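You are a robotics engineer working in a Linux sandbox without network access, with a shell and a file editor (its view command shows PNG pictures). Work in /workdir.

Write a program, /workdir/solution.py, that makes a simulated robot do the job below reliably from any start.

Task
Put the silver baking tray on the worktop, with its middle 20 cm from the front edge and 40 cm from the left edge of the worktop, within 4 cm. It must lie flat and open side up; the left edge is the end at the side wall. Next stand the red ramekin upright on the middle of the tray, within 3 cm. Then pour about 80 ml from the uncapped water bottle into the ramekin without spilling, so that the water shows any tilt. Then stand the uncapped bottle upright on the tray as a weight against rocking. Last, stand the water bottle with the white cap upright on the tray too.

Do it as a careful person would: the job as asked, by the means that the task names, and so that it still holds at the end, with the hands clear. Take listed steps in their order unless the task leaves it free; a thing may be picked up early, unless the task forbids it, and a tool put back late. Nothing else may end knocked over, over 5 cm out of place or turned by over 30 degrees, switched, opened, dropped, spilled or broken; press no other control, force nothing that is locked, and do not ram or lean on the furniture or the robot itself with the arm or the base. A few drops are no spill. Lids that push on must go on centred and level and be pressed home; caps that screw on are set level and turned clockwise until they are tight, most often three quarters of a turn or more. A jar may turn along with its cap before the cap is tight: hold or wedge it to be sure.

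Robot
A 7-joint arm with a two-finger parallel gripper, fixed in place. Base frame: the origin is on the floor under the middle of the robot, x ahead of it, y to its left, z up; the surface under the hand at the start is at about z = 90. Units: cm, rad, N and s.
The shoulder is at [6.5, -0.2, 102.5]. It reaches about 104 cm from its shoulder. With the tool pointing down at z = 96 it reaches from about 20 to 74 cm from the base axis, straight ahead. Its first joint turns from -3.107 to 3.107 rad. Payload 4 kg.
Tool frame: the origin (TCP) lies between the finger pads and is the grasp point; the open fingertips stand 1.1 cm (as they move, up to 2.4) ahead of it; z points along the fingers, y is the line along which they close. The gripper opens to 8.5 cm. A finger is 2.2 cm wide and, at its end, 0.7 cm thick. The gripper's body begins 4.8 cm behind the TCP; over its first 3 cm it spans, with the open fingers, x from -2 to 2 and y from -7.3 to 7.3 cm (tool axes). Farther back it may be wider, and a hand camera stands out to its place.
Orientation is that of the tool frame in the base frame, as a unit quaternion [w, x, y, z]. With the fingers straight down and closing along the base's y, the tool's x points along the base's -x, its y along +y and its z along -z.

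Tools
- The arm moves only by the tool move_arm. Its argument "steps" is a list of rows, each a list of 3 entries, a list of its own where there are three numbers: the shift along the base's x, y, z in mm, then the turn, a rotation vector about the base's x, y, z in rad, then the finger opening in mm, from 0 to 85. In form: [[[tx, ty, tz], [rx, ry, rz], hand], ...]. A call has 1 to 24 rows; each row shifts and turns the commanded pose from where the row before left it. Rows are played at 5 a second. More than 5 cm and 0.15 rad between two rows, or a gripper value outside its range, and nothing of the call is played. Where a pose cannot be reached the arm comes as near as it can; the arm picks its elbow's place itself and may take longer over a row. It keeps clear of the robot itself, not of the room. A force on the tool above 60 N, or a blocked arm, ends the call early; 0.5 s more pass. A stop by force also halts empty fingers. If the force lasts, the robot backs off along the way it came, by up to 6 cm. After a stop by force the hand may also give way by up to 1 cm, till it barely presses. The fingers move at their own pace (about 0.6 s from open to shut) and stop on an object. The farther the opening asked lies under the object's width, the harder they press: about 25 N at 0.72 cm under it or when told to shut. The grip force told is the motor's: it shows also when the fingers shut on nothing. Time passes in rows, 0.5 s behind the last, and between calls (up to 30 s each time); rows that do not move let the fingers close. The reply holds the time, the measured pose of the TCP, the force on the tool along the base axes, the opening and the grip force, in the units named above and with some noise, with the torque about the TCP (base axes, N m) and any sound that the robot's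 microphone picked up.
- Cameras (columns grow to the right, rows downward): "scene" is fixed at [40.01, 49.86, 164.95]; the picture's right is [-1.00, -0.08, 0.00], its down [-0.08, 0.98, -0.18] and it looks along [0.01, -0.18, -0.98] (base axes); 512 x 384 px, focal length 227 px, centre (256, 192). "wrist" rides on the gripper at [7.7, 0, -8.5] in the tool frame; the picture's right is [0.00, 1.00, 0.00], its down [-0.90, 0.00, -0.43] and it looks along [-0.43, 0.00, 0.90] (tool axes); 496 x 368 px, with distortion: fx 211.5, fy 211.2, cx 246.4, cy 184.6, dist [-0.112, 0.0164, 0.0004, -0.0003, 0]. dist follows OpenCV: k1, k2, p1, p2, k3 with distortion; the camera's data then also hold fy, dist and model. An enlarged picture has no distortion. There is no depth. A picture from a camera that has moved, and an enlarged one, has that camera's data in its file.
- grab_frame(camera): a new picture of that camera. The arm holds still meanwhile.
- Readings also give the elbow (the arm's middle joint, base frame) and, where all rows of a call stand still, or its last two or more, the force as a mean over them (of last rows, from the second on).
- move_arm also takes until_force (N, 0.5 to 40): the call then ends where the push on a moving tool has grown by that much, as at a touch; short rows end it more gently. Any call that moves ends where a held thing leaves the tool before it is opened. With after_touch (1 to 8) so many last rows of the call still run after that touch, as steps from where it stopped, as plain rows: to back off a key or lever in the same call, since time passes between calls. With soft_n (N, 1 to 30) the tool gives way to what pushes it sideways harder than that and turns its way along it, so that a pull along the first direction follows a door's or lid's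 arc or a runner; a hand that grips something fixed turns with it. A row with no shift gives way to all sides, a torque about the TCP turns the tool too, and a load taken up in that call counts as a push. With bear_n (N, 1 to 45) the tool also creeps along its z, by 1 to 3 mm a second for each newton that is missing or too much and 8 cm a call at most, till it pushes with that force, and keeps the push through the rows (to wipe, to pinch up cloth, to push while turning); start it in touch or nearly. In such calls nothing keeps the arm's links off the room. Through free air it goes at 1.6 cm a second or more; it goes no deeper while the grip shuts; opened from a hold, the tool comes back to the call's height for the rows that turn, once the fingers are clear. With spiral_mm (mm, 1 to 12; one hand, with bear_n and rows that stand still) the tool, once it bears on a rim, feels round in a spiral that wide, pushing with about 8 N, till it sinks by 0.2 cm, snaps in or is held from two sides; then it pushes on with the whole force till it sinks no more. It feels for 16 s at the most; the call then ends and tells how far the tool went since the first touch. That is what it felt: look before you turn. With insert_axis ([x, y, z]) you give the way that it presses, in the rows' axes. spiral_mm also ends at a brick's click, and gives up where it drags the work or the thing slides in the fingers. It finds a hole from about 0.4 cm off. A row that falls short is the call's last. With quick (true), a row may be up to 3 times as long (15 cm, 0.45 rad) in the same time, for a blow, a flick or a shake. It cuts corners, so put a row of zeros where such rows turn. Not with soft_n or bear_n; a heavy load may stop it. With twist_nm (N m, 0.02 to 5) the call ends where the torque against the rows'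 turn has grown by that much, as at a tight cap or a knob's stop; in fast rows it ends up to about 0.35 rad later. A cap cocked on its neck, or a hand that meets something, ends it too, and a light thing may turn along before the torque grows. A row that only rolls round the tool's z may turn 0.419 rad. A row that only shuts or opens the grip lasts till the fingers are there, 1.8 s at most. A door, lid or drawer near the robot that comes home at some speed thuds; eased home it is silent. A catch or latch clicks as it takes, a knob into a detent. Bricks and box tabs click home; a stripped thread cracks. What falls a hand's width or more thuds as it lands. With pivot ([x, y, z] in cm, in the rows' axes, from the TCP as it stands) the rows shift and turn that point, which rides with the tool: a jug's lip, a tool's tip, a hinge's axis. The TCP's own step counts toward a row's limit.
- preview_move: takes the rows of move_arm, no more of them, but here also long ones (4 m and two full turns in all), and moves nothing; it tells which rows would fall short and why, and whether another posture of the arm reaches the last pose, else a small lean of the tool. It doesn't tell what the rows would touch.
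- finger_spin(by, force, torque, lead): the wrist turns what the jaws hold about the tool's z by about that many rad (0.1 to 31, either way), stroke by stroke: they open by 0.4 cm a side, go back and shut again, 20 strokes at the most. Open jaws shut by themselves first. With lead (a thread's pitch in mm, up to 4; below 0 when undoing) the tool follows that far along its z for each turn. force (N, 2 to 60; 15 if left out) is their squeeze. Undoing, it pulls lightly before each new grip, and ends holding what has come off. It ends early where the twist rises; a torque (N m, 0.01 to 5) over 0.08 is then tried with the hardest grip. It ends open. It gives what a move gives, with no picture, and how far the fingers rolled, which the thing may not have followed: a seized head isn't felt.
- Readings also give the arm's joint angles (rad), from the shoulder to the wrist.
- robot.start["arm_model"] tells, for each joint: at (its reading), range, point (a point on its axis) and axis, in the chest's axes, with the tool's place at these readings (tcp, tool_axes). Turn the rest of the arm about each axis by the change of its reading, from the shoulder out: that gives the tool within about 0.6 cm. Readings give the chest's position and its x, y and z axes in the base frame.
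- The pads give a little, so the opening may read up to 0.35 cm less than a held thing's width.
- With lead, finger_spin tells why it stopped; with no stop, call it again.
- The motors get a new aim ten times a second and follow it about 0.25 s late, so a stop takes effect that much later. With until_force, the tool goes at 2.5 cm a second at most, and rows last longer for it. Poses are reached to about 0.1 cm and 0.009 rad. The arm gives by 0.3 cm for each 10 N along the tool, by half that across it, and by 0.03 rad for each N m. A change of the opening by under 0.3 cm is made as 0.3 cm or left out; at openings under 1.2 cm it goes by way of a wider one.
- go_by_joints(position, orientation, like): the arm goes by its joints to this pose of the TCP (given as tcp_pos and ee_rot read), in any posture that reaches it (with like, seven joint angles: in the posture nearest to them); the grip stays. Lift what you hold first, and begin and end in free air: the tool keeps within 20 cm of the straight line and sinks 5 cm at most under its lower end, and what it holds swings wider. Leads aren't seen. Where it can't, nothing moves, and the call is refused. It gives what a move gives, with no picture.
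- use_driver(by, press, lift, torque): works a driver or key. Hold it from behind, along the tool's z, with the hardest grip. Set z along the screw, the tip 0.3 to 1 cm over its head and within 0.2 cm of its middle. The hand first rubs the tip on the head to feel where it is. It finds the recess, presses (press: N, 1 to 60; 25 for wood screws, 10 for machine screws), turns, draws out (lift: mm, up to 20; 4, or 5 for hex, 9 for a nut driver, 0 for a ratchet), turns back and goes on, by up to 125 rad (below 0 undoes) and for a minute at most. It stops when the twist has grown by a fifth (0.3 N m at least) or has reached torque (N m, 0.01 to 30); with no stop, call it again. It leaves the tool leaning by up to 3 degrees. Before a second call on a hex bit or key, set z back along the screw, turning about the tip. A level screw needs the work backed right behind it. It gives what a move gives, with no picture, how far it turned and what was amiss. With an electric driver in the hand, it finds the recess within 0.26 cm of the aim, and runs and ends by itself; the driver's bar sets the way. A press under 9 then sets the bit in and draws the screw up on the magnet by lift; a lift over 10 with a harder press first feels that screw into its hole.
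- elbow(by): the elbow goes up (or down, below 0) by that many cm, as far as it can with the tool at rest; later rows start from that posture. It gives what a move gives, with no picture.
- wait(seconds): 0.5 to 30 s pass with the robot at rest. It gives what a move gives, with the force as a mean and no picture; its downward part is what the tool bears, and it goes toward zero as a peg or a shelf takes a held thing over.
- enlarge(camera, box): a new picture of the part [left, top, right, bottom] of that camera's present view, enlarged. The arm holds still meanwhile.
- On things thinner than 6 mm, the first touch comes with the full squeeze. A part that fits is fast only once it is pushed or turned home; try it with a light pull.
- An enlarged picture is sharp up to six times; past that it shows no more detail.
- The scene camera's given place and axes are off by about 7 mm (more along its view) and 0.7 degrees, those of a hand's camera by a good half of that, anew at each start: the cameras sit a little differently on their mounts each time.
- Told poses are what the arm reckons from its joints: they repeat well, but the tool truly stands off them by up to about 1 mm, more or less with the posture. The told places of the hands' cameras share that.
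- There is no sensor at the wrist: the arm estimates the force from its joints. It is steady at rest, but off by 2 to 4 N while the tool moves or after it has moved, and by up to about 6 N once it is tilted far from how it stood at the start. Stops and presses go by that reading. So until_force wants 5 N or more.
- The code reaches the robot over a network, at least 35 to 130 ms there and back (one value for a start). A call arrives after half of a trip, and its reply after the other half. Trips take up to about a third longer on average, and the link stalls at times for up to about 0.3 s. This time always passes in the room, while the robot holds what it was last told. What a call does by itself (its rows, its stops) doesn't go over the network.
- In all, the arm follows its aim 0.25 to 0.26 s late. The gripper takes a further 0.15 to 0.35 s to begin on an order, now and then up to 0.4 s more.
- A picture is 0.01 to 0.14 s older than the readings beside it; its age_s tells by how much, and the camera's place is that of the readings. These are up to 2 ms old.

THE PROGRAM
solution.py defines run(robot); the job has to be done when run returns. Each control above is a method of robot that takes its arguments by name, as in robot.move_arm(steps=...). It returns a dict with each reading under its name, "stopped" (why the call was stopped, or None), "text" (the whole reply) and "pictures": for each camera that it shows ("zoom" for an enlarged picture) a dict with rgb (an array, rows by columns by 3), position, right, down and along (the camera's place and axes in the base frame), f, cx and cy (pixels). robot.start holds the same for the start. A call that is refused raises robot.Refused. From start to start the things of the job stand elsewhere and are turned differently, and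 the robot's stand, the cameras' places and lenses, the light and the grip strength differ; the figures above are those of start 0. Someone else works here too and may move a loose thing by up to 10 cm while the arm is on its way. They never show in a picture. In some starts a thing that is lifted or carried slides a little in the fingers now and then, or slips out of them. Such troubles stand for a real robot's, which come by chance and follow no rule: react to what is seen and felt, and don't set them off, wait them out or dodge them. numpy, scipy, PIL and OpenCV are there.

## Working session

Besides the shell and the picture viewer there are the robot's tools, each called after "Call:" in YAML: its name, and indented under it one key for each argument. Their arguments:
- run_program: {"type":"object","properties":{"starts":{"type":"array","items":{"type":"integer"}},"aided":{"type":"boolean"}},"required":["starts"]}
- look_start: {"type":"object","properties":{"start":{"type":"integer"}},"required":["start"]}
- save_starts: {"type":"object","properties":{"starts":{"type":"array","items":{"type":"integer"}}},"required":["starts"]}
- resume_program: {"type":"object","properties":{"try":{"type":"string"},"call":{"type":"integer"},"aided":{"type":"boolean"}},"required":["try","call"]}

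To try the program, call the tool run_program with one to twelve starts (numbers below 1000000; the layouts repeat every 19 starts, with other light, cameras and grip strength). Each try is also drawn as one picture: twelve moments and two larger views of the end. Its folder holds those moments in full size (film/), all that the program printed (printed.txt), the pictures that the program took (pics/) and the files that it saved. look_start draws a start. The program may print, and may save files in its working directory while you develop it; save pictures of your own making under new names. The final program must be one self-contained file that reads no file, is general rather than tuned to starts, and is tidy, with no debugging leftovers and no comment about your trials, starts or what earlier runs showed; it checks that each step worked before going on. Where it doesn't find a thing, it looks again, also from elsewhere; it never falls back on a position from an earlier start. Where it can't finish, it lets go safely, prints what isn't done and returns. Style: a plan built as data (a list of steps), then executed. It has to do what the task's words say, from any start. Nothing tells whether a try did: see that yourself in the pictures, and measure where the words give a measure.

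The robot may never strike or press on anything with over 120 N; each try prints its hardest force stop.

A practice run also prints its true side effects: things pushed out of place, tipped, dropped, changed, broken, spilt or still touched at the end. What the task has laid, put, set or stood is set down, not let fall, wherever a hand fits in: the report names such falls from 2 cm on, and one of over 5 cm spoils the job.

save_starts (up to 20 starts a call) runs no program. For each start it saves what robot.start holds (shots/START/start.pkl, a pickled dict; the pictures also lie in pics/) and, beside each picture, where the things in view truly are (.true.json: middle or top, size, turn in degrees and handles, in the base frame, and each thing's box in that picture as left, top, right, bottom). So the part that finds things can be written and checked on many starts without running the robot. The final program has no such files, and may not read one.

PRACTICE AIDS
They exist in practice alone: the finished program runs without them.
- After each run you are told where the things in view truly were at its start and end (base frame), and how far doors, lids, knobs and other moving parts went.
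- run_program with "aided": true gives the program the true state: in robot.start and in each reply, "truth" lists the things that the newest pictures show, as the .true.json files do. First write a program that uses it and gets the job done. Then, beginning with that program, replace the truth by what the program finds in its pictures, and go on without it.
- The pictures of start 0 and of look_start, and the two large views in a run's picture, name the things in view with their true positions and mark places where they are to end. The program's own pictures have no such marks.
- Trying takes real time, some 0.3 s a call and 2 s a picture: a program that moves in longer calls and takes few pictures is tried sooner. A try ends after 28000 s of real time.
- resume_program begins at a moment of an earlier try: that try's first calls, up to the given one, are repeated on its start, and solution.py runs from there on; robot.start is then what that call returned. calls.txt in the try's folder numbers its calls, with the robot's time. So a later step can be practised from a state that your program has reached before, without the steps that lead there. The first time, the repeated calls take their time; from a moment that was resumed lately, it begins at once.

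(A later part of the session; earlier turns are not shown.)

```bash
cd /workdir; ls dev; wc -l dev/p*.py; cat dev/p4_job.py
```

```text
__pycache__
build.py
c1.py
c10.py
c11.py
c12.py
c2.py
c3.py
c4.py
c5.py
c6.py
c7.py
c8.py
c9.py
cal.pkl
cal.py
col.py
corner.py
data.py
devlog.py
e1.py
e10.py
e2.py
e3.py
e4.py
e5.py
e6.py
e7.py
e8.py
e9.py
h1.py
h2.py
h3.py
h4.py
h5.py
h6.py
h7.py
h8.py
h9.py
held.py
kin1.py
l1.py
l2.py
lastz.py
lib.py
m0.png
m1.py
m18.png
m2.py
m3.py
m9.png
mast.py
mont.py
mont2.py
o1.py
old_p1.py
old_p2.py
old_p4.py
p1_base.py
p2_find.py
p3_arm.py
p4_job.py
pics.py
plan_rand.py
plan_sim.py
prof.py
r1.py
ref.pkl
resume.py
runlog.py
s1.py
s2.py
s3.py
s4.py
s5.py
s6.py
s7.py
s8.py
s9.py
show.py
showlog.py
solution_0915_dev.py
solution_1030_dev.py
sv.py
t.png
tile.py
viz.py
w.png
w1.py
w2.py
w3.py
w4.py
weir.py
x_base.py
x_block.py
x_drop.py
x_flow.py
x_pour.py
x_pour2.py
x_pour3.py
  209 dev/p1_base.py
  414 dev/p2_find.py
  150 dev/p3_arm.py
  782 dev/p4_job.py
    7 dev/pics.py
   27 dev/plan_rand.py
   62 dev/plan_sim.py
   11 dev/prof.py
 1662 total
from p3_arm import *  #DEV


# ---------------------------------------------------------------- water

SLICE = 0.02
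SLICE_HEIGHTS = np.arange(0.15, BOTTLE_HEIGHT, SLICE)
SLICE_RADII = np.interp(SLICE_HEIGHTS, *BOTTLE_PROFILE.T) - BOTTLE_WALL
HEAD = 0.45     # a steady stream runs while the water stands this high over the lip
RUN_ON = 8.0    # ml that still run out while the bottle tilts back


def volume_at(level):
    """The ml in an upright bottle that is filled to this height."""
    return float(np.interp(level, SLICE_HEIGHTS, np.cumsum(np.pi * SLICE_RADII ** 2) * SLICE))


def kept_at(tilt):
    """The ml that stay in the bottle at this tilt."""
    t = np.radians(tilt)
    surface = ((BOTTLE_HEIGHT - SLICE_HEIGHTS) * np.cos(t) + HEAD) / np.sin(t) - SLICE_RADII[-1]
    fill = np.clip(surface / SLICE_RADII, -1, 1)
    return float((SLICE_RADII ** 2 * (np.arccos(-fill) + fill * np.sqrt(1 - fill ** 2))).sum() * SLICE)


@dataclass
class Water:
    """What is known of the water, in ml."""
    gauged: float                   # in the bottle before any was poured; None if its level did not show
    poured: float = 0.0
    waterline_error: float = 0.0    # by how much the ramekin's waterline has read too high
    tilt_error: float = 0.0         # how many degrees more than reckoned the bottle has needed

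    @property
    def full(self):
        return self.gauged or volume_at(BOTTLE_HEIGHT)

    def tilt_for(self, poured):
        """The tilt at which so much has run out of the bottle."""
        tilts = np.arange(20.0, 95.0)
        return np.interp(poured, [self.full - kept_at(tilt) for tilt in tilts], tilts) + self.tilt_error

    def reckon(self, tilt, waterline, left):
        """Go by the ramekin's waterline, unless both the bottle's tilt and what is left in it say otherwise."""
        by_tilt = max(self.full - kept_at(tilt - self.tilt_error) + RUN_ON, self.poured)
        by_gauge = self.gauged - left if self.gauged and left else waterline
        LOG('poured: tilt %.1f gives %.0f, waterline %.0f, bottle %.0f' % (tilt, by_tilt, waterline, by_gauge))  #DEV
        self.poured = max(np.median([by_tilt, waterline, by_gauge]), self.poured)
        self.waterline_error += waterline - self.poured
        if by_tilt > self.poured:
            self.tilt_error += tilt - self.tilt_for(self.poured - RUN_ON)


# ---------------------------------------------------------------- the workplace

class Scene:
    """Where the worktop and the things on it were last seen."""

    def __init__(self):
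        self.inward = self.along = self.front = self.left = None
        self.tray = self.tray_azimuth = None
        self.feet = {}          # of the ramekin and the bottles, by name
        self.views = []

    def set_front_edge(self, inward, front):
        self.inward, self.along, self.front = inward, np.cross(inward, UP), front

    def point(self, along, inward, height=0.0):
        """The point so far to the robot's right, behind the front edge and above the worktop."""
        return self.along * along + self.inward * (self.front + inward) + UP * (WORKTOP + height)

    @property
    def tray_goal(self):
        return self.point(self.left + TRAY_FROM_LEFT, TRAY_FROM_FRONT)

    def set_tray(self, middle, azimuth):
        """Keeps the long side's direction that points to the right."""
        self.tray = middle
        self.tray_azimuth = azimuth_of(heading(azimuth) * np.sign(heading(azimuth) @ self.along))

    def tray_point(self, along, across):
        """A point of the tray's floor."""
        shift = along * heading(self.tray_azimuth) + across * heading(self.tray_azimuth + 90)
        return self.tray + shift + UP * TRAY_FLOOR

    def within_rim(self, points):
        """How far points lie within the tray's outer edge; below 0 outside of it."""
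        along, across = ((points - self.tray) @ heading(self.tray_azimuth + a) for a in (0, 90))
        return np.minimum(TRAY_LENGTH / 2 - np.abs(along), TRAY_WIDTH / 2 - np.abs(across))

    def grounded(self, point):
        return flat(point) + UP * (WORKTOP + TRAY_FLOOR * (self.within_rim(point) > 2.0))

    def rests_on_rim(self, ramekin):
        return abs(self.within_rim(ramekin) - 0.6) < RAMEKIN_RADIUS

    def obstacles(self, *but):
        return {name: (foot, *size_of(name)) for name, foot in self.feet.items() if name not in but}

    def locate(self, views):
        """Find all the things in these views; returns what is missing, or None."""
        middle = self.point(10, 15)
        tray = find_tray(views, middle, 50)
        if tray is None:
            return "the tray"
        self.set_tray(*tray)
        ramekin = find_ramekin(views, middle, 55, rise=TRAY_HEIGHT)
        if ramekin is None:
            return "the ramekin"
        ramekin[2] = max(ramekin[2], WORKTOP + 1.0) if self.rests_on_rim(ramekin) else self.grounded(ramekin)[2]
        bottles = [self.grounded(foot) for foot in find_bottles(views, middle, 55, least=0.36)
                   if length(flat(foot)) < REACH and has_clear_shoulder(views, foot)][:2]
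        caps = np.array([cap_whiteness(views, foot) for foot in bottles])
        if len(bottles) != 2 or not (caps.max() > 0.4 and caps.max() - caps.min() > 0.2):
            return "the two bottles"
        self.feet = {RAMEKIN: ramekin, UNCAPPED: bottles[caps.argmin()], CAPPED: bottles[caps.argmax()]}
        self.views = views
        return None

    def confirm(self, name, view):
        """Look closely at a thing; it must stand about where it was seen before."""
        foot = self.feet[name]
        found = [find_ramekin([view], foot, 4)] if name == RAMEKIN else find_bottles([view], foot, 4, least=0.3)
        found = [place for place in found if place is not None and length(place - foot) < 2.0]
        if not found:
            raise Trouble(f"the {name} is no longer where it was")
        LOG('  confirm', name, found[0] - foot, find_ramekin.dbg if name == RAMEKIN else find_bottles.dbg[0])  #DEV
        self.feet[name] = found[0]

    def standing_room(self, name, near):
        """The nearest place at which a thing stands clear of the others, the tray's rim and the front edge."""
        radius = size_of(name)[0]
        spots = grid(near, 15, 0.5).reshape(-1, 3)
        free = np.abs(self.within_rim(spots) - 0.9) > radius + 1.4
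        free &= spots @ self.inward > self.front + radius
        for foot, other_radius, _ in self.obstacles(name).values():
            free &= length(flat(spots - foot)) > radius + other_radius + 1.5
        return spots[np.where(free, length(spots - near), np.inf).argmin()] if free.any() else near

    def spots_aside(self, name):
        """Places of bare worktop out of the tray's way, the best first: near the thing and far from the others."""
        plane = grid(flat(self.feet[name]) + UP * WORKTOP, 36, 1.0)
        wood = np.nan_to_num([view.sample(woodness(view), plane) for view in self.views]).max(0) > 0.6
        from_here = length(flat(plane - self.feet[name]))
        from_others = np.min([length(flat(plane - foot)) for foot, _, _ in self.obstacles(name).values()], 0)
        free = ndimage.minimum_filter(wood | (from_here < size_of(name)[0] + 1), 9)
        free &= (plane - self.tray_goal) @ self.along > TRAY_LENGTH / 2 + 7
        free &= (self.within_rim(plane) < -7) & (plane @ self.inward > self.front + 6)
        free &= (from_here > 3) & (from_others > 10)
        cost = from_here - 1.5 * np.minimum(from_others, 20)
        spots, cost = (values[::3, ::3][free[::3, ::3]] for values in (plane, cost))
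        return list(spots[np.argsort(cost)][:20])


def size_of(name):
    """A thing's radius and height."""
    return (RAMEKIN_RADIUS, RAMEKIN_HEIGHT) if name == RAMEKIN else (BOTTLE_RADIUS, BOTTLE_HEIGHT + 0.4)


@dataclass
class Load:
    """A thing in the fingers. Its foot and axis are in the tool frame."""
    name: str
    gripped: tuple          # foot and axis as the fingers shut
    seen: tuple             # the same as the picture showed them then; None for the ramekin
    way: list               # (foot, azimuth) of the places it was carried through
    slip: np.ndarray = field(default_factory=lambda: np.zeros(5))

    @property
    def foot(self):
        return displace(*self.gripped, self.slip)[0]

    @property
    def axis(self):
        return displace(*self.gripped, self.slip)[1]

    @property
    def has_slid_far(self):
        return (np.abs(self.slip[[0, 1, 3]]) > [2.0, 1.2, 8.0]).any()

    @property
    def spheres(self):
        heights = [2] if self.name == RAMEKIN else range(2, 19, 4)
        return np.array([[*(self.foot + height * self.axis), size_of(self.name)[0]] for height in heights])

    def pose(self, foot, azimuth, tilt=0.0):
        """The tool's pose that puts the thing's foot here."""
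        forward, _, down = self.axis * [1, 1, -1]
        axes = tool_axes(azimuth, np.degrees(np.arctan2(down, forward)) + tilt)
        return Pose(foot - axes @ self.foot, axes)


# ---------------------------------------------------------------- the robot at work

# Lookouts: to the robot's right, behind the front edge, above the worktop, turned to the left, pitch
FROM_ABOVE = (2, 3, 37, 0, 64)
FROM_THE_RIGHT = (34, -17, 28, 15, 28)
FROM_ELSEWHERE = [(42, -3, 28, 43, 32), (20, 3, 36, -10, 58), (-8, 16, 32, -10, 66), (24, -8, 32, 15, 42)]
TO_THE_LEFT = [(-13, 9, 32, 65, 58), (-20, 16, 30, 50, 58), (-32, 10, 30, 80, 55)]


def side_azimuths(point, off_radial=60):
    """Directions for a level hand at this point; the arm reaches best across its own radius."""
    return azimuth_of(point) + off_radial + np.array([0, -7, 7, -14, 14, -22, 22, -30, 30, -40])


class Job:
    """What the robot knows, what it holds and what it can do."""

    def __init__(self, robot):
        self.robot, self.arm, self.camera, self.scene = robot, Arm(robot), Camera(), Scene()
        self.first_view = View(robot.start["pictures"]["wrist"], self.camera)
        lens, tool = self.first_view.told, self.arm.pose
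        self.tool_from_lens = Pose(lens.to_local(tool.position), lens.axes.T @ tool.axes)
        self.load = self.water = None
        self.way_out = []           # poses by which the empty hand backs away from a thing

    # ---- looking

    def look(self, mask_hand=True):
        return View(self.robot.grab_frame(camera="wrist")["pictures"]["wrist"], self.camera, mask_hand)

    def look_at_bottle(self, name):
        view, mount = self.look(mask_hand=False), self.tool_from_lens
        return BottleSight(view, Pose(view.told.to_room(mount.position), view.told.axes @ mount.axes), name == CAPPED)

    def look_past_the_mouth(self):
        """The upper middle of the picture, enlarged: it shows the ramekin while the bottle pours."""
        height, width = self.first_view.light.shape
        reply = self.robot.enlarge(camera="wrist", box=[width // 4, 0, width * 3 // 4, height // 2])
        return View(reply["pictures"]["zoom"], self.camera, mask_hand=False)

    def views_from(self, poses):
        for pose in poses:
            try:
                self.arm.travel(pose)
            except Trouble as trouble:
                print("Skipped a view:", trouble)
            else:
                yield self.look()

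    def lookouts(self, *places):
        facing = azimuth_of(self.scene.inward)
        return [Pose(self.scene.point(*place[:3]), tool_axes(facing + place[3], place[4])) for place in places]

    def leave_start(self):
        """Swing out from under the robot's mast, which stands to its left, and rise above the bottles."""
        start = self.arm.pose
        ahead = length(flat(start.position)) * heading(min(azimuth_of(start.position), 45))
        heights = start.position[2], max(start.position[2], SAFE_HEIGHT + 4)
        self.arm.play([Pose(ahead + UP * height, start.axes) for height in heights], 15, 30)

    def find_worktop(self):
        """Find the front edge, then the left one; the same views serve to calibrate the camera."""
        scene, views = self.scene, [self.first_view]
        middle = flat(self.arm.pose.position) + UP * WORKTOP
        balance_colours(self.camera, views)
        around = self.views_from(Pose(32 * heading(a) + UP * (WORKTOP + 36), tool_axes(a, 62))
                                 for a in azimuth_of(middle) + np.array([0, 35, -35, 70, -70]))
        while not (edge := find_front_edge(views, middle)):
            if (view := next(around, None)) is None:
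                raise Trouble("the worktop's front edge is not in sight")
            views.append(view)
            balance_colours(self.camera, views)
        scene.set_front_edge(*edge)
        middle = scene.point(0, 15)
        views += self.views_from(self.lookouts(FROM_THE_RIGHT, FROM_ABOVE))
        for view in self.views_from(self.lookouts(*TO_THE_LEFT)):
            views.append(view)
            balance_colours(self.camera, views)
            calibrate(self.camera, views, middle)
            overhead = [v for v in views if (v.position - scene.point(0, 0)) @ scene.inward > 0]
            scene.set_front_edge(*(find_front_edge(overhead, middle) or edge))
            scene.left = find_left_edge(overhead, middle, scene.inward, scene.front)
            if scene.left is not None:
                LOG('worktop', scene.point(scene.left, 0), azimuth_of(scene.inward), self.camera.dbg)  #DEV
                return
        raise Trouble("the worktop's left edge is not in sight")

    def survey(self):
        """Find the things afresh, from more places until all of them are seen."""
        views, missing = [], "anything"
        for view in self.views_from(self.lookouts(FROM_ABOVE, FROM_THE_RIGHT, *FROM_ELSEWHERE)):
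            views = views[-2:] + [view]
            if len(views) > 1 and (missing := self.scene.locate(views)) is None:
                LOG('survey', len(views), 'tray', self.scene.tray[:2], round(self.scene.tray_azimuth, 1), *[f[:2] for f in self.scene.feet.values()], np.array(find_bottles.dbg), '%.2f' % find_ramekin.dbg)  #DEV
< truncated lines 397-567 >
...         self.pin_bottle(name)
            arm.follow(before_grip(azimuth, distance), speed=6)
        self.pin_bottle(name)
        self.squeeze_bottle()
        self.lift(name, azimuth, self.pin_bottle(name))

    def pin_bottle(self, name):
        """The foot and axis that a bottle shows which stands close before the fingers or between them."""
        sight = self.look_at_bottle(name)
        seen = sight.place(sight.tool.to_local(self.scene.feet[name]), UP @ sight.tool.axes)
        LOG('  pin %.2f' % sight.dbg, None if seen is None else sight.tool.to_room(seen[0]) - self.scene.feet[name]); self.sight = sight  #DEV
        if seen is None:
            raise Trouble(f"the {name} is no longer before the fingers")
        return seen

    def squeeze_bottle(self):
        """Find the opening that holds the bottle firmly and does not crush it."""
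        opening = 57.0
        for _ in range(TRIES):
            gap, force = self.arm.grip(opening)
            LOG('  grip', round(opening, 1), gap, force)  #DEV
            if not 5.4 < gap < 6.6:
                break
            if abs(force - BOTTLE_GRIP_FORCE) < 3:
                return
            self.arm.grip(opening + 5)      # the fingers make no small steps
            opening += (force - BOTTLE_GRIP_FORCE) / 3.8
        raise Trouble("the fingers got no firm hold of the bottle")

    def check_hold(self):
        """See how the bottle sits in the fingers now, and allow for it from here on; returns the sight."""
        load = self.load
        sight = self.look_at_bottle(load.name)
        slip = sight.slip(*load.seen, load.slip)
        if slip is None or not self.arm.holds_something:
            LOG('! lost %.2f' % sight.dbg); HELD(self, sight)  #DEV
            raise HoldLost(f"the {load.name} is not where it should be in the fingers")
        LOG('! slip' if (abs(slip - load.slip) > [.3, .3, 1, 2, 1]).any() else '  hold', '%.2f' % sight.dbg, slip[[0, 1, 3]])  #DEV
        load.slip = slip
        HELD(self, sight)  #DEV
        return sight

    # ---- carrying

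    def take(self, name):
        if self.load is None and name == RAMEKIN:
            self.take_ramekin()
        elif self.load is None:
            self.take_bottle(name)
        elif self.load.name != name:
            raise Trouble(f"the hand still holds the {self.load.name}")

    def lift(self, name, azimuth, seen):
        foot, tool = self.scene.feet[name], self.arm.pose
        centred = [1, 1, 1] if name == RAMEKIN else [1, 0, 1]
        raised = flat(foot) + UP * (WORKTOP + LIFT)
        self.load = Load(name, (tool.to_local(foot) * centred, UP @ tool.axes), seen, [(raised, azimuth)])
        if seen: HELD(self, self.sight, True)  #DEV
        self.carry_to(raised, azimuth)
        if self.load.has_slid_far:
            raise Trouble(f"the {name} slid in the fingers as it was lifted")

    def carry_options(self, foot, azimuth, *then):
        """Ways to bring the load's foot over this place, straight or round by one side, with sweeps to follow."""
        load, (start, start_azimuth) = self.load, self.load.way[-1]
        end = flat(foot) + UP * (WORKTOP + LIFT)
        spheres = np.vstack([hand_spheres(self.arm.opening), load.spheres])
        sideways = heading(azimuth_of(end - start) + 90)
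        for detour in (0, 5, -5, 10, -10, 15, -15):
            way = [((start + end) / 2 + detour * sideways, (start_azimuth + azimuth) / 2), (end, azimuth)]
            poses = [load.pose(*place) for place in load.way[-1:] + way]
            yield way, (poses, spheres, self.scene.obstacles(load.name)), *then

    def carry_to(self, foot, azimuth):
        """Take the load there. A bottle goes in short legs, and is raised again where it has slid down."""
        load, arm = self.load, self.arm
        if load.name == RAMEKIN:
            arm.follow(load.pose(foot, azimuth), speed=8, spin=20)
            return
        for _ in range(20):
            here, aim = arm.pose.to_room(load.foot), load.pose(foot, azimuth)
            if length(foot - here) < 0.7 and length(turn_between(aim.axes, arm.pose.axes)) < 0.04:
                return
            facing = azimuth_of(arm.pose.axes[:, 2])
            part = 0.0 if here[2] < foot[2] - 1.0 else 1 / np.ceil(length(foot - here) / 9 + 1e-6)
            leg = flat(here + part * (foot - here)) + UP * foot[2]
            arm.follow(load.pose(leg, facing + part * ((azimuth - facing + 180) % 360 - 180)), speed=8, spin=20)
            try:
                self.check_hold()
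            except HoldLost:
                arm.follow(arm.pose.moved(UP * 2.0), speed=5)   # a bottle that drags sits askew in the fingers
                self.check_hold()
        raise HoldLost(f"the {load.name} keeps sliding in the fingers")

    def carry(self, way):
        for place in way:
            self.carry_to(*place)
            self.load.way.append(place)

    def set_down(self):
        """Lower the load straight down till it stands, and take the hand away."""
        load, arm = self.load, self.arm
        foot = self.scene.grounded(arm.pose.to_room(load.foot))
        down = arm.pose.moved(foot - arm.pose.to_room(load.foot))
        for force in (6, 8, 10):
            before = arm.pose.position[2]
            touched = arm.feel(down.moved(-UP * 1.5), force)
            if not touched or arm.pose.position[2] < down.position[2] + 0.5 or before - arm.pose.position[2] < 0.4:
                break
        LOG('  set down', force, arm.pose.position - down.position, arm.reading['contact_force'])  #DEV
        self.scene.feet[load.name] = foot
        self.way_out = self.way_out_from(load.name, arm.pose)
        self.withdraw()

    def bring(self, name, spots):
        """Stand a thing on the first of these spots that can be reached with ease."""
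        self.take(name)
        load, hand = self.load, hand_spheres(HALF_OPEN if name == RAMEKIN else OPEN)

        def options():
            for spot in spots:
                for azimuth in [load.way[-1][1]] if name == RAMEKIN else side_azimuths(spot):
                    down = load.pose(spot, azimuth)
                    leave = [down, *self.way_out_from(name, down)], hand, self.scene.obstacles(name)
                    yield from self.carry_options(spot, azimuth, leave)

        self.carry(self.easiest(options(), f"set down the {name}"))
        self.set_down()

    def set_aside(self, name):
        self.bring(name, self.scene.spots_aside(name))

    def let_go(self, trouble):
        """Take the load back the way it came or, if it is not held well, stand it down close by."""
        load, arm = self.load, self.arm
        if load is None:
            self.withdraw()
        elif not arm.holds_something:
            self.way_out = self.way_out_from(load.name, arm.pose)
            self.withdraw()
        elif isinstance(trouble, HoldLost):
            here = arm.pose.to_room(load.foot)
            arm.play([arm.pose.moved(self.scene.standing_room(load.name, here) - here)], 5, 10)
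            self.set_down()
        else:
            try:
                self.carry(load.way[::-1])
            except Trouble as more_trouble:
                self.let_go(HoldLost(more_trouble))
            else:
                self.set_down()

    # ---- pouring

    def pouring_pose(self, azimuth, tilt):
        """The lip comes over the ramekin as the bottle tilts, as low as the bottle's side allows."""
        ramekin, ahead, t = self.scene.feet[RAMEKIN], heading(azimuth), np.radians(tilt)
        axis, under = ahead * np.sin(t) + UP * np.cos(t), ahead * np.cos(t) - UP * np.sin(t)
        side = SLICE_HEIGHTS[:, None] * axis + (SLICE_RADII[:, None] + 0.2) * under
        foot = -(np.interp(tilt, [0, 55], [10.0, 0.7]) + side[-1] @ ahead)
        over_tray = WORKTOP + np.interp(tilt, [0, 40], [LIFT, TRAY_HEIGHT + 0.6])
        over_ramekin = ramekin[2] + RAMEKIN_HEIGHT + 0.8
        floor = np.interp(foot + side @ ahead + RAMEKIN_RADIUS, [-2.5, -0.7], [over_tray, over_ramekin])
        return self.load.pose(flat(ramekin) + foot * ahead + UP * (floor - side[:, 2]).max(), azimuth, tilt)

    def present_tilt(self, azimuth):
        axis = self.arm.pose.axes @ self.load.axis
        return np.degrees(np.arctan2(axis @ heading(azimuth), axis[2]))

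    def tilt_to(self, azimuth, end, rate):
        """Tilt the bottle at this rate (degrees/s)."""
        start = self.present_tilt(azimuth)
        tilts = np.linspace(start, end, int(abs(end - start) / rate * ROWS_A_SECOND) + 2)[1:]
        self.arm.follow(*(self.pouring_pose(azimuth, tilt) for tilt in tilts), speed=12, spin=35)

    def gauge(self):
        """The ml in the bottle, which is held upright; None if its level does not show clearly."""
        self.arm.wait(1.5)
        sight = self.check_hold()
        foot, axis = displace(*self.load.seen, self.load.slip)
        level = water_level(sight.view, sight.tool.to_room(foot), sight.tool.axes @ axis)
        LOG('  level', level and '%.2f %.0f ml' % (level, volume_at(level)), '%.0f/%.0f' % (1e4 * water_level.dbg[1].max(), 1e4 * water_level.dbg[1][abs(water_level.dbg[0] - (level or 0)) > .4].max()))  #DEV
        return None if level is None or self.load.has_slid_far else volume_at(level)

    def aim_at_ramekin(self, azimuth):
        """Tilt halfway, from where the ramekin shows through the bottle, and see that it stands there."""
        self.tilt_to(azimuth, 45, 20)
        seen = find_far_rim(self.check_hold().view, self.scene.feet[RAMEKIN])
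        LOG('  ramekin', None if seen is None else seen - self.scene.feet[RAMEKIN], '%.2f' % find_far_rim.dbg)  #DEV
        if seen is None:
            raise Trouble("the ramekin is not under the bottle's mouth")
        self.scene.feet[RAMEKIN] = seen

    def pour_in_steps(self, azimuth):
        """Keep a stream running till the waterline or the tilt says enough; returns the two.

        The stream starts at once, for a trickle would creep back along the bottle and drip beside the ramekin.
        """
        water = self.water
        aim = waterline = water.poured
        steepest, most = 0.0, WATER_ML
        while waterline < WATER_ML - 4 and aim < most:
            aim += np.clip((WATER_ML - max(waterline, aim - 15)) / 3, 4, 9)
            self.tilt_to(azimuth, water.tilt_for(aim), 15)
            self.check_hold()
            steepest = max(steepest, self.present_tilt(azimuth))
            seen = ramekin_water(self.look_past_the_mouth(), self.scene.feet[RAMEKIN])
            LOG('  aim %.0f tilt %.1f model %.0f' % (aim, self.present_tilt(azimuth), water.full - kept_at(self.present_tilt(azimuth))), 'water', seen and round(seen), np.array(ramekin_water.dbg[:3]))  #DEV
            if seen is None:
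                most = WATER_ML - RUN_ON
            else:
                most, waterline = WATER_ML + 4, max(seen - water.waterline_error, water.poured)
        return steepest, waterline

    def pour_once(self, azimuth):
        in_bottle = self.gauge()
        if self.load.has_slid_far:
            raise Trouble("the bottle has slid too far to pour from it")
        self.water = self.water or Water(in_bottle)
        try:
            self.aim_at_ramekin(azimuth)
            tilt, waterline = self.pour_in_steps(azimuth)
        finally:
            self.tilt_to(azimuth, min(self.present_tilt(azimuth), 55), 20)
            self.arm.wait(1)
            self.tilt_to(azimuth, 0, 20)
        self.water.reckon(tilt, waterline, self.gauge())
        print(f"The ramekin holds about {self.water.poured:.0f} ml")

    def pour(self):
        scene = self.scene
        self.take(UNCAPPED)

        def options():
            for azimuth in side_azimuths(scene.feet[RAMEKIN], 52):
                poses = [self.pouring_pose(azimuth, tilt) for tilt in range(0, 90, 12)]
                tilting = poses, hand_spheres(self.arm.opening), scene.obstacles(UNCAPPED, RAMEKIN)
                yield from self.carry_options(poses[0].to_room(self.load.foot), azimuth, tilting)

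        way = self.easiest(options(), "pour")
        self.carry(way)
        for _ in range(TRIES):
            self.pour_once(way[-1][1])
            if enough_water(self):
                return
        raise Trouble("too little water came out")


# ---------------------------------------------------------------- the plan

def tray_in_place(job):
    return length(job.scene.tray - job.scene.tray_goal) < 2.5


def ramekin_in_place(job):
    return length(flat(job.scene.feet[RAMEKIN] - job.scene.tray)) < 2.0


def enough_water(job):
    return job.water is not None and job.water.poured > WATER_ML - 9


def stand_on_tray(name, *spots):
    """The spots are given along and across the tray from its middle, the best one first."""
    return lambda job: job.bring(name, [job.scene.tray_point(*spot) for spot in spots])


def stands_on_tray(name):
    return lambda job: job.load is None and job.scene.within_rim(job.scene.feet[name]) > 4.0


@dataclass
class Step:
    words: str
    do: callable
    done: callable


PLAN = [
    Step("put the tray in its place", Job.slide_tray, tray_in_place),
    Step("stand the ramekin on the middle of the tray", stand_on_tray(RAMEKIN, (0, 0)), ramekin_in_place),
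    Step(f"pour {WATER_ML:.0f} ml into the ramekin", Job.pour, enough_water),
    Step("stand the uncapped bottle on the tray",
         stand_on_tray(UNCAPPED, (11.5, 6), (-11.5, -5), (-11.5, 5), (11.5, -6)), stands_on_tray(UNCAPPED)),
    Step("stand the capped bottle on the tray",
         stand_on_tray(CAPPED, (12, -6), (-11.5, -5), (11.5, 6), (-11.5, 5)), stands_on_tray(CAPPED)),
]


def attempt(job, words, do):
    """Do one thing. After trouble, get the hand free again and return the trouble."""
    LOG(words)  #DEV
    try:
        do(job)
    except Trouble as trouble:
        print(f"Could not yet {words}: {trouble}")
        LOG('  trouble:', trouble)  #DEV
        job.let_go(trouble)
        return trouble
    return None


def run(robot):
    """Do the first step that is not done, look again, and so on till all of them hold."""
    robot = SPY(robot)  #DEV
    job, undone, tries = Job(robot), PLAN, {step.words: 0 for step in PLAN}
    try:
        job.leave_start()
        job.find_worktop()
        while True:
            if job.load is None:
                job.survey()
            undone = [step for step in PLAN if not step.done(job)]
            if not undone or tries[undone[0].words] == TRIES:
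                break
            tries[undone[0].words] += 1
            trouble = attempt(job, undone[0].words, undone[0].do)
            if isinstance(trouble, Blocked) and trouble.by and job.scene.within_rim(job.scene.feet[trouble.by]) < 4.0:
                attempt(job, f"set the {trouble.by} aside", lambda _: job.set_aside(trouble.by))
    except Trouble as trouble:
        print("Giving up:", trouble)
    if job.load is not None:
        job.let_go(None)
    FINAL(job)  #DEV
    for step in undone:
        print("Not done:", step.words)
```

```bash
cd /workdir; cat dev/p1_base.py; cat dev/build.py
```

```text
"""Set up a baking tray with a ramekin of water and two bottles on the worktop.

Lengths are in cm, angles in degrees unless a name says otherwise, places in the base frame.
"""
from dataclasses import dataclass, field
from itertools import combinations

import cv2
import numpy as np
from scipy import ndimage, optimize
from scipy.spatial.transform import Rotation

UP = np.array([0.0, 0.0, 1.0])
CLOSING = np.array([0.0, 1.0, 0.0])     # in the tool frame
from devlog import LOG, FINAL, SPY, HELD  #DEV

# The job
TRAY_FROM_LEFT, TRAY_FROM_FRONT = 40.0, 20.0
WATER_ML = 80.0

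# The things
RAMEKIN, UNCAPPED, CAPPED = "ramekin", "uncapped bottle", "capped bottle"
WORKTOP = 90.0
TRAY_LENGTH, TRAY_WIDTH, TRAY_HEIGHT, TRAY_FLOOR = 39.0, 27.0, 1.8, 0.4
RAMEKIN_RADIUS, RAMEKIN_HEIGHT, RAMEKIN_BORE = 4.5, 4.6, 3.83
BOTTLE_RADIUS, BOTTLE_HEIGHT, BOTTLE_WALL = 3.15, 19.3, 0.1
BOTTLE_PROFILE = np.array([(0.0, 2.6), (0.8, 3.08), (13.8, 3.08), (14.6, 2.88), (15.4, 2.63), (16.2, 2.27),
                           (17.0, 1.81), (17.7, 1.32), (18.1, 1.25), (19.3, 1.25)])     # (height, radius)

# The robot
UPPER_ARM, FOREARM, WRIST_TO_TOOL = 42.0, 31.4, 31.0
REACH = 88.0                        # from the base axis, with the hand level
MAST_FOOT, MAST_HEAD = np.array([-4.0, 16.0, 0.0]), np.array([1.0, 15.0, 156.0])
ROWS_A_SECOND, ROWS_A_CALL = 5, 24
OPEN, HALF_OPEN = 85.0, 40.0        # mm

# How things are handled
SAFE_HEIGHT = WORKTOP + 27.0        # the empty hand crosses above the bottles
LIFT = 4.0                          # enough to clear the tray's rim
BOTTLE_GRIP_HEIGHT, BOTTLE_GRIP_PITCH = 9.0, 15.0
BOTTLE_GRIP_FORCE = 18.0            # N; a full squeeze would crush the thin plastic
TRIES = 6


class Trouble(Exception):
    """A step did not go as planned."""


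class HoldLost(Trouble):
    """It is not known how the load sits in the fingers."""


class Blocked(Trouble):
    """There is no room for a move; by names the thing that is most in the way, if there is one."""

    def __init__(self, message, by):
        super().__init__(message)
        self.by = by


# ---------------------------------------------------------------- geometry

@dataclass
class Pose:
    position: np.ndarray
    axes: np.ndarray

    def moved(self, shift):
        return Pose(self.position + shift, self.axes)

    def to_room(self, points):
        return self.position + points @ self.axes.T

    def to_local(self, points):
        return (points - self.position) @ self.axes


def heading(azimuth):
    """Level unit vectors at these azimuths."""
    a = np.radians(azimuth)
    return np.stack([np.cos(a), np.sin(a), np.zeros_like(a)], -1)


def azimuth_of(vector):
    return float(np.degrees(np.arctan2(vector[1], vector[0])))


def flat(vector):
    return np.asarray(vector, float) * [1, 1, 0]


def length(vector):
    return np.linalg.norm(vector, axis=-1)


def turn(rotation_vector):
    return Rotation.from_rotvec(rotation_vector).as_matrix()


def turn_between(start, end):
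    return Rotation.from_matrix(end @ start.T).as_rotvec()


def tool_axes(azimuth, pitch):
    """Fingers toward this azimuth, pitched below level, closing level, camera on top."""
    ahead, p = heading(azimuth), np.radians(pitch)
    z = ahead * np.cos(p) - UP * np.sin(p)
    x = ahead * np.sin(p) + UP * np.cos(p)
    return np.column_stack([x, np.cross(z, x), z])


def grid(centre, reach, step):
    """A level square of points round centre, indexed [x, y]."""
    ticks = np.arange(-reach, reach + step / 2, step)
    x, y = np.meshgrid(ticks, ticks, indexing="ij")
    return centre + np.stack([x, y, np.zeros_like(x)], -1)


def combinations_of(*spans):
    """All rows of values that lie within (reach, step) of zero."""
    ticks = [np.arange(-reach, reach + step / 2, step) for reach, step in spans]
    return np.stack(np.meshgrid(*ticks, indexing="ij"), -1).reshape(-1, len(spans))


def climb(score, start, steps):
    """The nearest maximum of score, and its value."""
    simplex = np.vstack([start, start + np.diag(steps)])
    best = optimize.minimize(lambda x: -score(x), start, method="Nelder-Mead",
                             options=dict(initial_simplex=simplex, xatol=0.01, fatol=1e-4))
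    return best.x, -best.fun


def seen_mean(values, axis=-1, least=0.3):
    """Mean of the values that were in sight; NaN where too few of them were."""
    seen = np.isfinite(values)
    mean = np.where(seen, values, 0).sum(axis) / np.maximum(seen.sum(axis), 1)
    return np.where(seen.mean(axis) >= least, mean, np.nan)


# ---------------------------------------------------------------- pictures

# What the open hand hides from the wrist camera: the right half, as x/z and y/z of its rays.
HAND_OUTLINE = np.array([(0.0, 0.56), (0.42, 0.56), (0.25, 0.38), (0.27, 0.08), (0.52, 0.08),
                         (0.82, 0.28), (1.7, 0.6), (1.7, 1.6), (0.0, 1.6)])


class Camera:
    """What all wrist pictures of one run share: the error of the mount and the colour cast."""

    def __init__(self):
        self.set_mount(np.zeros(6))
        self.cast = np.zeros(2, np.float32)

    def set_mount(self, error):
        self.error = np.array(error)
        self.shift, self.twist = self.error[:3], turn(np.radians(error[3:]))


class View:
    """A wrist picture, as brightness and colour ratios that can be read at points in the room."""

    def __init__(self, picture, camera, mask_hand=True):
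        self.camera = camera
        self.told = Pose(np.array(picture["position"], float),
                         np.column_stack([picture["right"], picture["down"], picture["along"]]))
        self.focal = np.array([picture["f"], picture.get("fy", picture["f"])])
        self.centre = np.array([picture["cx"], picture["cy"]]) - 0.5
        self.radial = picture.get("dist", (0, 0))[:2]
        logs = np.log(picture["rgb"].astype(np.float32) + 4)
        if mask_hand:
            for side in (1, -1):
                outline = self.pixels_of(ndimage.zoom(HAND_OUTLINE * [side, 1], (6, 1), order=1))
                cv2.fillPoly(logs, [outline.astype(np.int32)], (np.nan,) * 3)
        self.light = logs.mean(2)
        self.ratios = -np.diff(logs, axis=2)

    @property
    def position(self):
        return self.told.to_room(self.camera.shift)

    @property
    def axes(self):
        return self.told.axes @ self.camera.twist

    @property
    def red(self):
        """Red against green; 0 for grey."""
        return self.ratios[..., 0] - self.camera.cast[0]

    @property
    def yellow(self):
        """Green against blue; 0 for grey."""
        return self.ratios[..., 1] - self.camera.cast[1]

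    def pixels_of(self, slopes):
        r2 = np.minimum((slopes ** 2).sum(-1, keepdims=True), 4.0)
        return self.centre + self.focal * slopes * (1 + self.radial[0] * r2 + self.radial[1] * r2 ** 2)

    def project(self, points):
        local = (points - self.position) @ self.axes
        return self.pixels_of(local[..., :2] / np.maximum(local[..., 2:], 1e-3))

    def sample(self, image, points):
        """The image's values at these points of the room; NaN where they are out of sight."""
        return read_pixels(image, self.project(points))


def read_pixels(image, pixels):
    return ndimage.map_coordinates(image, np.moveaxis(pixels, -1, 0)[::-1], order=1, cval=np.nan)
import sys,re
dev=len(sys.argv)<2 or sys.argv[1]!='final'
out=''
for f in('p1_base','p2_find','p3_arm','p4_job'):
    t=open(f'/workdir/dev/{f}.py').read()
    t=re.sub(r'^from p\d_\w+ import \*  #DEV\n','',t)
    out+=t
if dev: out=out.replace('from devlog import',"import sys; sys.path.insert(0,'/workdir/dev')\nfrom devlog import")
else: out=''.join(l for l in out.splitlines(True) if not l.rstrip().endswith('#DEV'))
open('/workdir/solution.py','w').write(out); print(len(out.splitlines()),'lines')
```

```bash
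cd /workdir; sed -n 275,465p dev/p4_job.py
```

```text
            if scene.left is not None:
                LOG('worktop', scene.point(scene.left, 0), azimuth_of(scene.inward), self.camera.dbg)  #DEV
                return
        raise Trouble("the worktop's left edge is not in sight")

    def survey(self):
        """Find the things afresh, from more places until all of them are seen."""
        views, missing = [], "anything"
        for view in self.views_from(self.lookouts(FROM_ABOVE, FROM_THE_RIGHT, *FROM_ELSEWHERE)):
            views = views[-2:] + [view]
            if len(views) > 1 and (missing := self.scene.locate(views)) is None:
                LOG('survey', len(views), 'tray', self.scene.tray[:2], round(self.scene.tray_azimuth, 1), *[f[:2] for f in self.scene.feet.values()], np.array(find_bottles.dbg), '%.2f' % find_ramekin.dbg)  #DEV
                return
            LOG('! survey misses', missing) if len(views) > 1 else 0  #DEV
        raise Trouble(f"could not find {missing}")

    # ---- choosing a way

    def easiest(self, options, what):
        """The first choice with the most room for hand and joints.

        An option is a choice and the sweeps it takes, each as (poses, spheres, obstacles).
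        """
        best, best_ease, in_the_way = None, 0, []
        for choice, *sweeps in options:
            room, nearest = min(((gap, name) for sweep in sweeps for name, gap in gaps(*sweep).items()),
                                default=(np.inf, None))
            ease = min(room / 3.0, 1)
            if ease < 0.1:
                in_the_way.append(nearest)
            elif ease > best_ease:
                tested = [pose for poses, _, _ in sweeps for pose in poses[::len(poses) // 4 + 1] + poses[-1:]]
                ease *= np.clip(min(self.arm.posture(pose)[1] for pose in tested) / 0.3, 0, 1)
                if ease > best_ease:
                    best, best_ease = choice, ease
            if best_ease == 1:
                break
        if best is None:
            raise Blocked(f"there is no room to {what}", max(in_the_way, key=in_the_way.count, default=None))
        LOG('  chose', what, '%.2f' % best_ease)  #DEV
        return best

    def perch(self, pose):
        """A pose at safe height over this one; drawn in if it is out of reach there, or aside if near the mast."""
        toward_robot = -heading(azimuth_of(pose.position))
        shifts = [distance * way for distance in (0, 5, 10, 15) for way in (toward_robot, np.cross(UP, toward_robot))]
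        perches = [Pose(flat(pose.position) + shift + UP * SAFE_HEIGHT, pose.axes) for shift in shifts[1:]]
        return next((above for above in perches if self.arm.posture(above)[1] > 0.1), perches[0])

    def from_above(self, grip):
        """The way out from a grip on a wall."""
        return [grip.moved(UP * 9), self.perch(grip)]

    def from_the_side(self, grip):
        """The way out from a grip on a bottle: straight back, then up."""
        azimuth = azimuth_of(grip.axes[:, 2])
        back = grip.moved(-12 * heading(azimuth) + UP)
        return [grip.moved(-6 * heading(azimuth)), back,
                Pose(flat(back.position) + UP * SAFE_HEIGHT, tool_axes(azimuth, 32))]

    def way_out_from(self, name, grip):
        return self.from_above(grip) if name == RAMEKIN else self.from_the_side(grip)

    def withdraw(self):
        """Open the fingers and take the hand away to a safe height."""
        arm, way = self.arm, self.way_out
        self.load, self.way_out = None, []
        if not way:
            return
        arm.grip(OPEN if arm.opening > HALF_OPEN else HALF_OPEN)
        try:
            arm.follow(way[0], speed=7)
            arm.opening = OPEN
            arm.follow(*way[1:])
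        except Trouble as trouble:
            print("Leaving straight upward:", trouble)
            arm.opening = OPEN
            arm.play([Pose(flat(arm.pose.position) + UP * SAFE_HEIGHT, arm.pose.axes)], 7, 10)

    # ---- gripping by a wall from above: tray and ramekin

    def hover(self, grip, height):
        self.way_out = self.from_above(grip)
        self.arm.opening = HALF_OPEN
        self.arm.follow(grip.moved(UP * height), speed=12)

    def pinch(self, grip, thickness):
        """Come down astride a thin wall and shut the fingers on it."""
        self.hover(grip, 4.5)
        if self.arm.play([grip], 2.5, 10.0, until_force=10):
            raise Trouble("the fingers met something on their way down")
        gap, _ = self.arm.grip(0)
        LOG('  pinch', gap)  #DEV
        if not thickness[0] < gap < thickness[1]:
            raise Trouble("the fingers did not shut on the wall")

    def slide_tray(self):
        """Pinch the front rim and slide the tray to its place: held there, it cannot be lifted flat."""
        scene, arm = self.scene, self.arm

        def rim_pose(middle, azimuth, offset):
            grip = middle + offset * heading(azimuth) - (TRAY_WIDTH / 2 - 0.5) * heading(azimuth + 90) + UP * 3.0
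            return Pose(grip, tool_axes(azimuth + 180, 90))

        def options():
            square, shift = azimuth_of(scene.along), scene.tray_goal - scene.tray
            riding = [name for name, foot in scene.feet.items() if scene.within_rim(foot) > 2.0]
            for offset in (0, -4, 4, -8):
                grip = rim_pose(scene.tray, scene.tray_azimuth, offset)
                reach = [grip, *self.from_above(grip)], hand_spheres(HALF_OPEN), scene.obstacles()
                rim = grip.to_local(scene.tray + UP + tray_outline(scene.tray_azimuth, -0.3))
                spheres = np.vstack([np.c_[rim, np.full(len(rim), 0.5)], hand_spheres(0)])
                for first in (scene.along * (shift @ scene.along), shift / 2, scene.inward * (shift @ scene.inward)):
                    way = [grip, *(rim_pose(scene.tray + part, square, offset) for part in (first, shift))]
                    yield way, reach, (way, spheres, scene.obstacles(*riding))

        arm.travel(self.perch(rim_pose(scene.tray, scene.tray_azimuth, 0)))
        seen = find_tray([self.look()], scene.tray, 3)
        if seen is None or length(seen[0] - scene.tray) > 2.0:
            raise Trouble("the tray is no longer where it was")
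        LOG('  confirm tray', seen[0] - scene.tray, find_tray.dbg)  #DEV
        scene.set_tray(*seen)
        grip, *way = self.easiest(options(), "slide the tray")
        self.hover(grip, 9)
        self.pinch(grip, (0.5, 1.8))
        try:
            arm.follow(*(pose.moved(UP * 0.3) for pose in (grip, *way)), way[-1], speed=7, spin=12)
        finally:
            self.way_out = self.from_above(arm.pose)
        self.withdraw()

    def take_ramekin(self):
        scene = self.scene

        def wall_pose(azimuth, side):
            axes = tool_axes(azimuth, 90)
            return Pose(scene.feet[RAMEKIN] + side * (RAMEKIN_RADIUS - 0.3) * axes[:, 1] + UP * 3.8, axes)

        def options():
            for swing in (90, 60, 120, 30, 0, -30, -60, -90):
                for side in (-1, 1):
                    choice = azimuth_of(scene.inward) + swing, side
                    grip = wall_pose(*choice)
                    yield choice, ([grip, *self.from_above(grip)], hand_spheres(HALF_OPEN), scene.obstacles(RAMEKIN))

        azimuth, side = self.easiest(options(), "grip the ramekin")
        self.arm.travel(self.perch(wall_pose(azimuth, side)))
        for height in (9, 4.5):
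            scene.confirm(RAMEKIN, self.look())
            self.hover(wall_pose(azimuth, side), height)
        scene.confirm(RAMEKIN, self.look())
        self.pinch(wall_pose(azimuth, side), (0.4, 1.4))
        if not scene.rests_on_rim(scene.feet[RAMEKIN]):     # one that lay askew has shifted in the pinch
            scene.confirm(RAMEKIN, self.look())
        self.lift(RAMEKIN, azimuth, None)

    # ---- gripping from the side: bottles

    def take_bottle(self, name):
        """Come up to a bottle in short steps, looking after each whether it still stands there."""
        scene, arm = self.scene, self.arm
        lens = tool_axes(0.0, BOTTLE_GRIP_PITCH) @ self.tool_from_lens.to_local(self.camera.shift)
        short = np.clip(6.5 + lens[0], 0.0, 0.8)    # from 6.5 cm on, the camera has a fair view of the label

        def before_grip(azimuth, distance):
            return Pose(scene.feet[name] + UP * BOTTLE_GRIP_HEIGHT - (short + distance) * heading(azimuth),
                        tool_axes(azimuth, BOTTLE_GRIP_PITCH))

        def options():
            for choice in side_azimuths(scene.feet[name]):
                grip = before_grip(choice, 0)
                yield choice, ([grip, *self.from_the_side(grip)], hand_spheres(OPEN), scene.obstacles(name))

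        azimuth = self.easiest(options(), f"grip the {name}")
        arm.travel(self.from_the_side(before_grip(azimuth, 0))[-1])
        scene.confirm(name, self.look())
        self.way_out = self.from_the_side(before_grip(azimuth, 0))[-2:]
        arm.follow(self.way_out[0], speed=12)
        for distance in (9.0, 6.0, 4.0):
            scene.confirm(name, self.look())
            arm.follow(before_grip(azimuth, distance), speed=8)
        for distance in (2.0, 0.0):
            self.pin_bottle(name)
            arm.follow(before_grip(azimuth, distance), speed=6)
        self.pin_bottle(name)
        self.squeeze_bottle()
        self.lift(name, azimuth, self.pin_bottle(name))

    def pin_bottle(self, name):
        """The foot and axis that a bottle shows which stands close before the fingers or between them."""
        sight = self.look_at_bottle(name)
```

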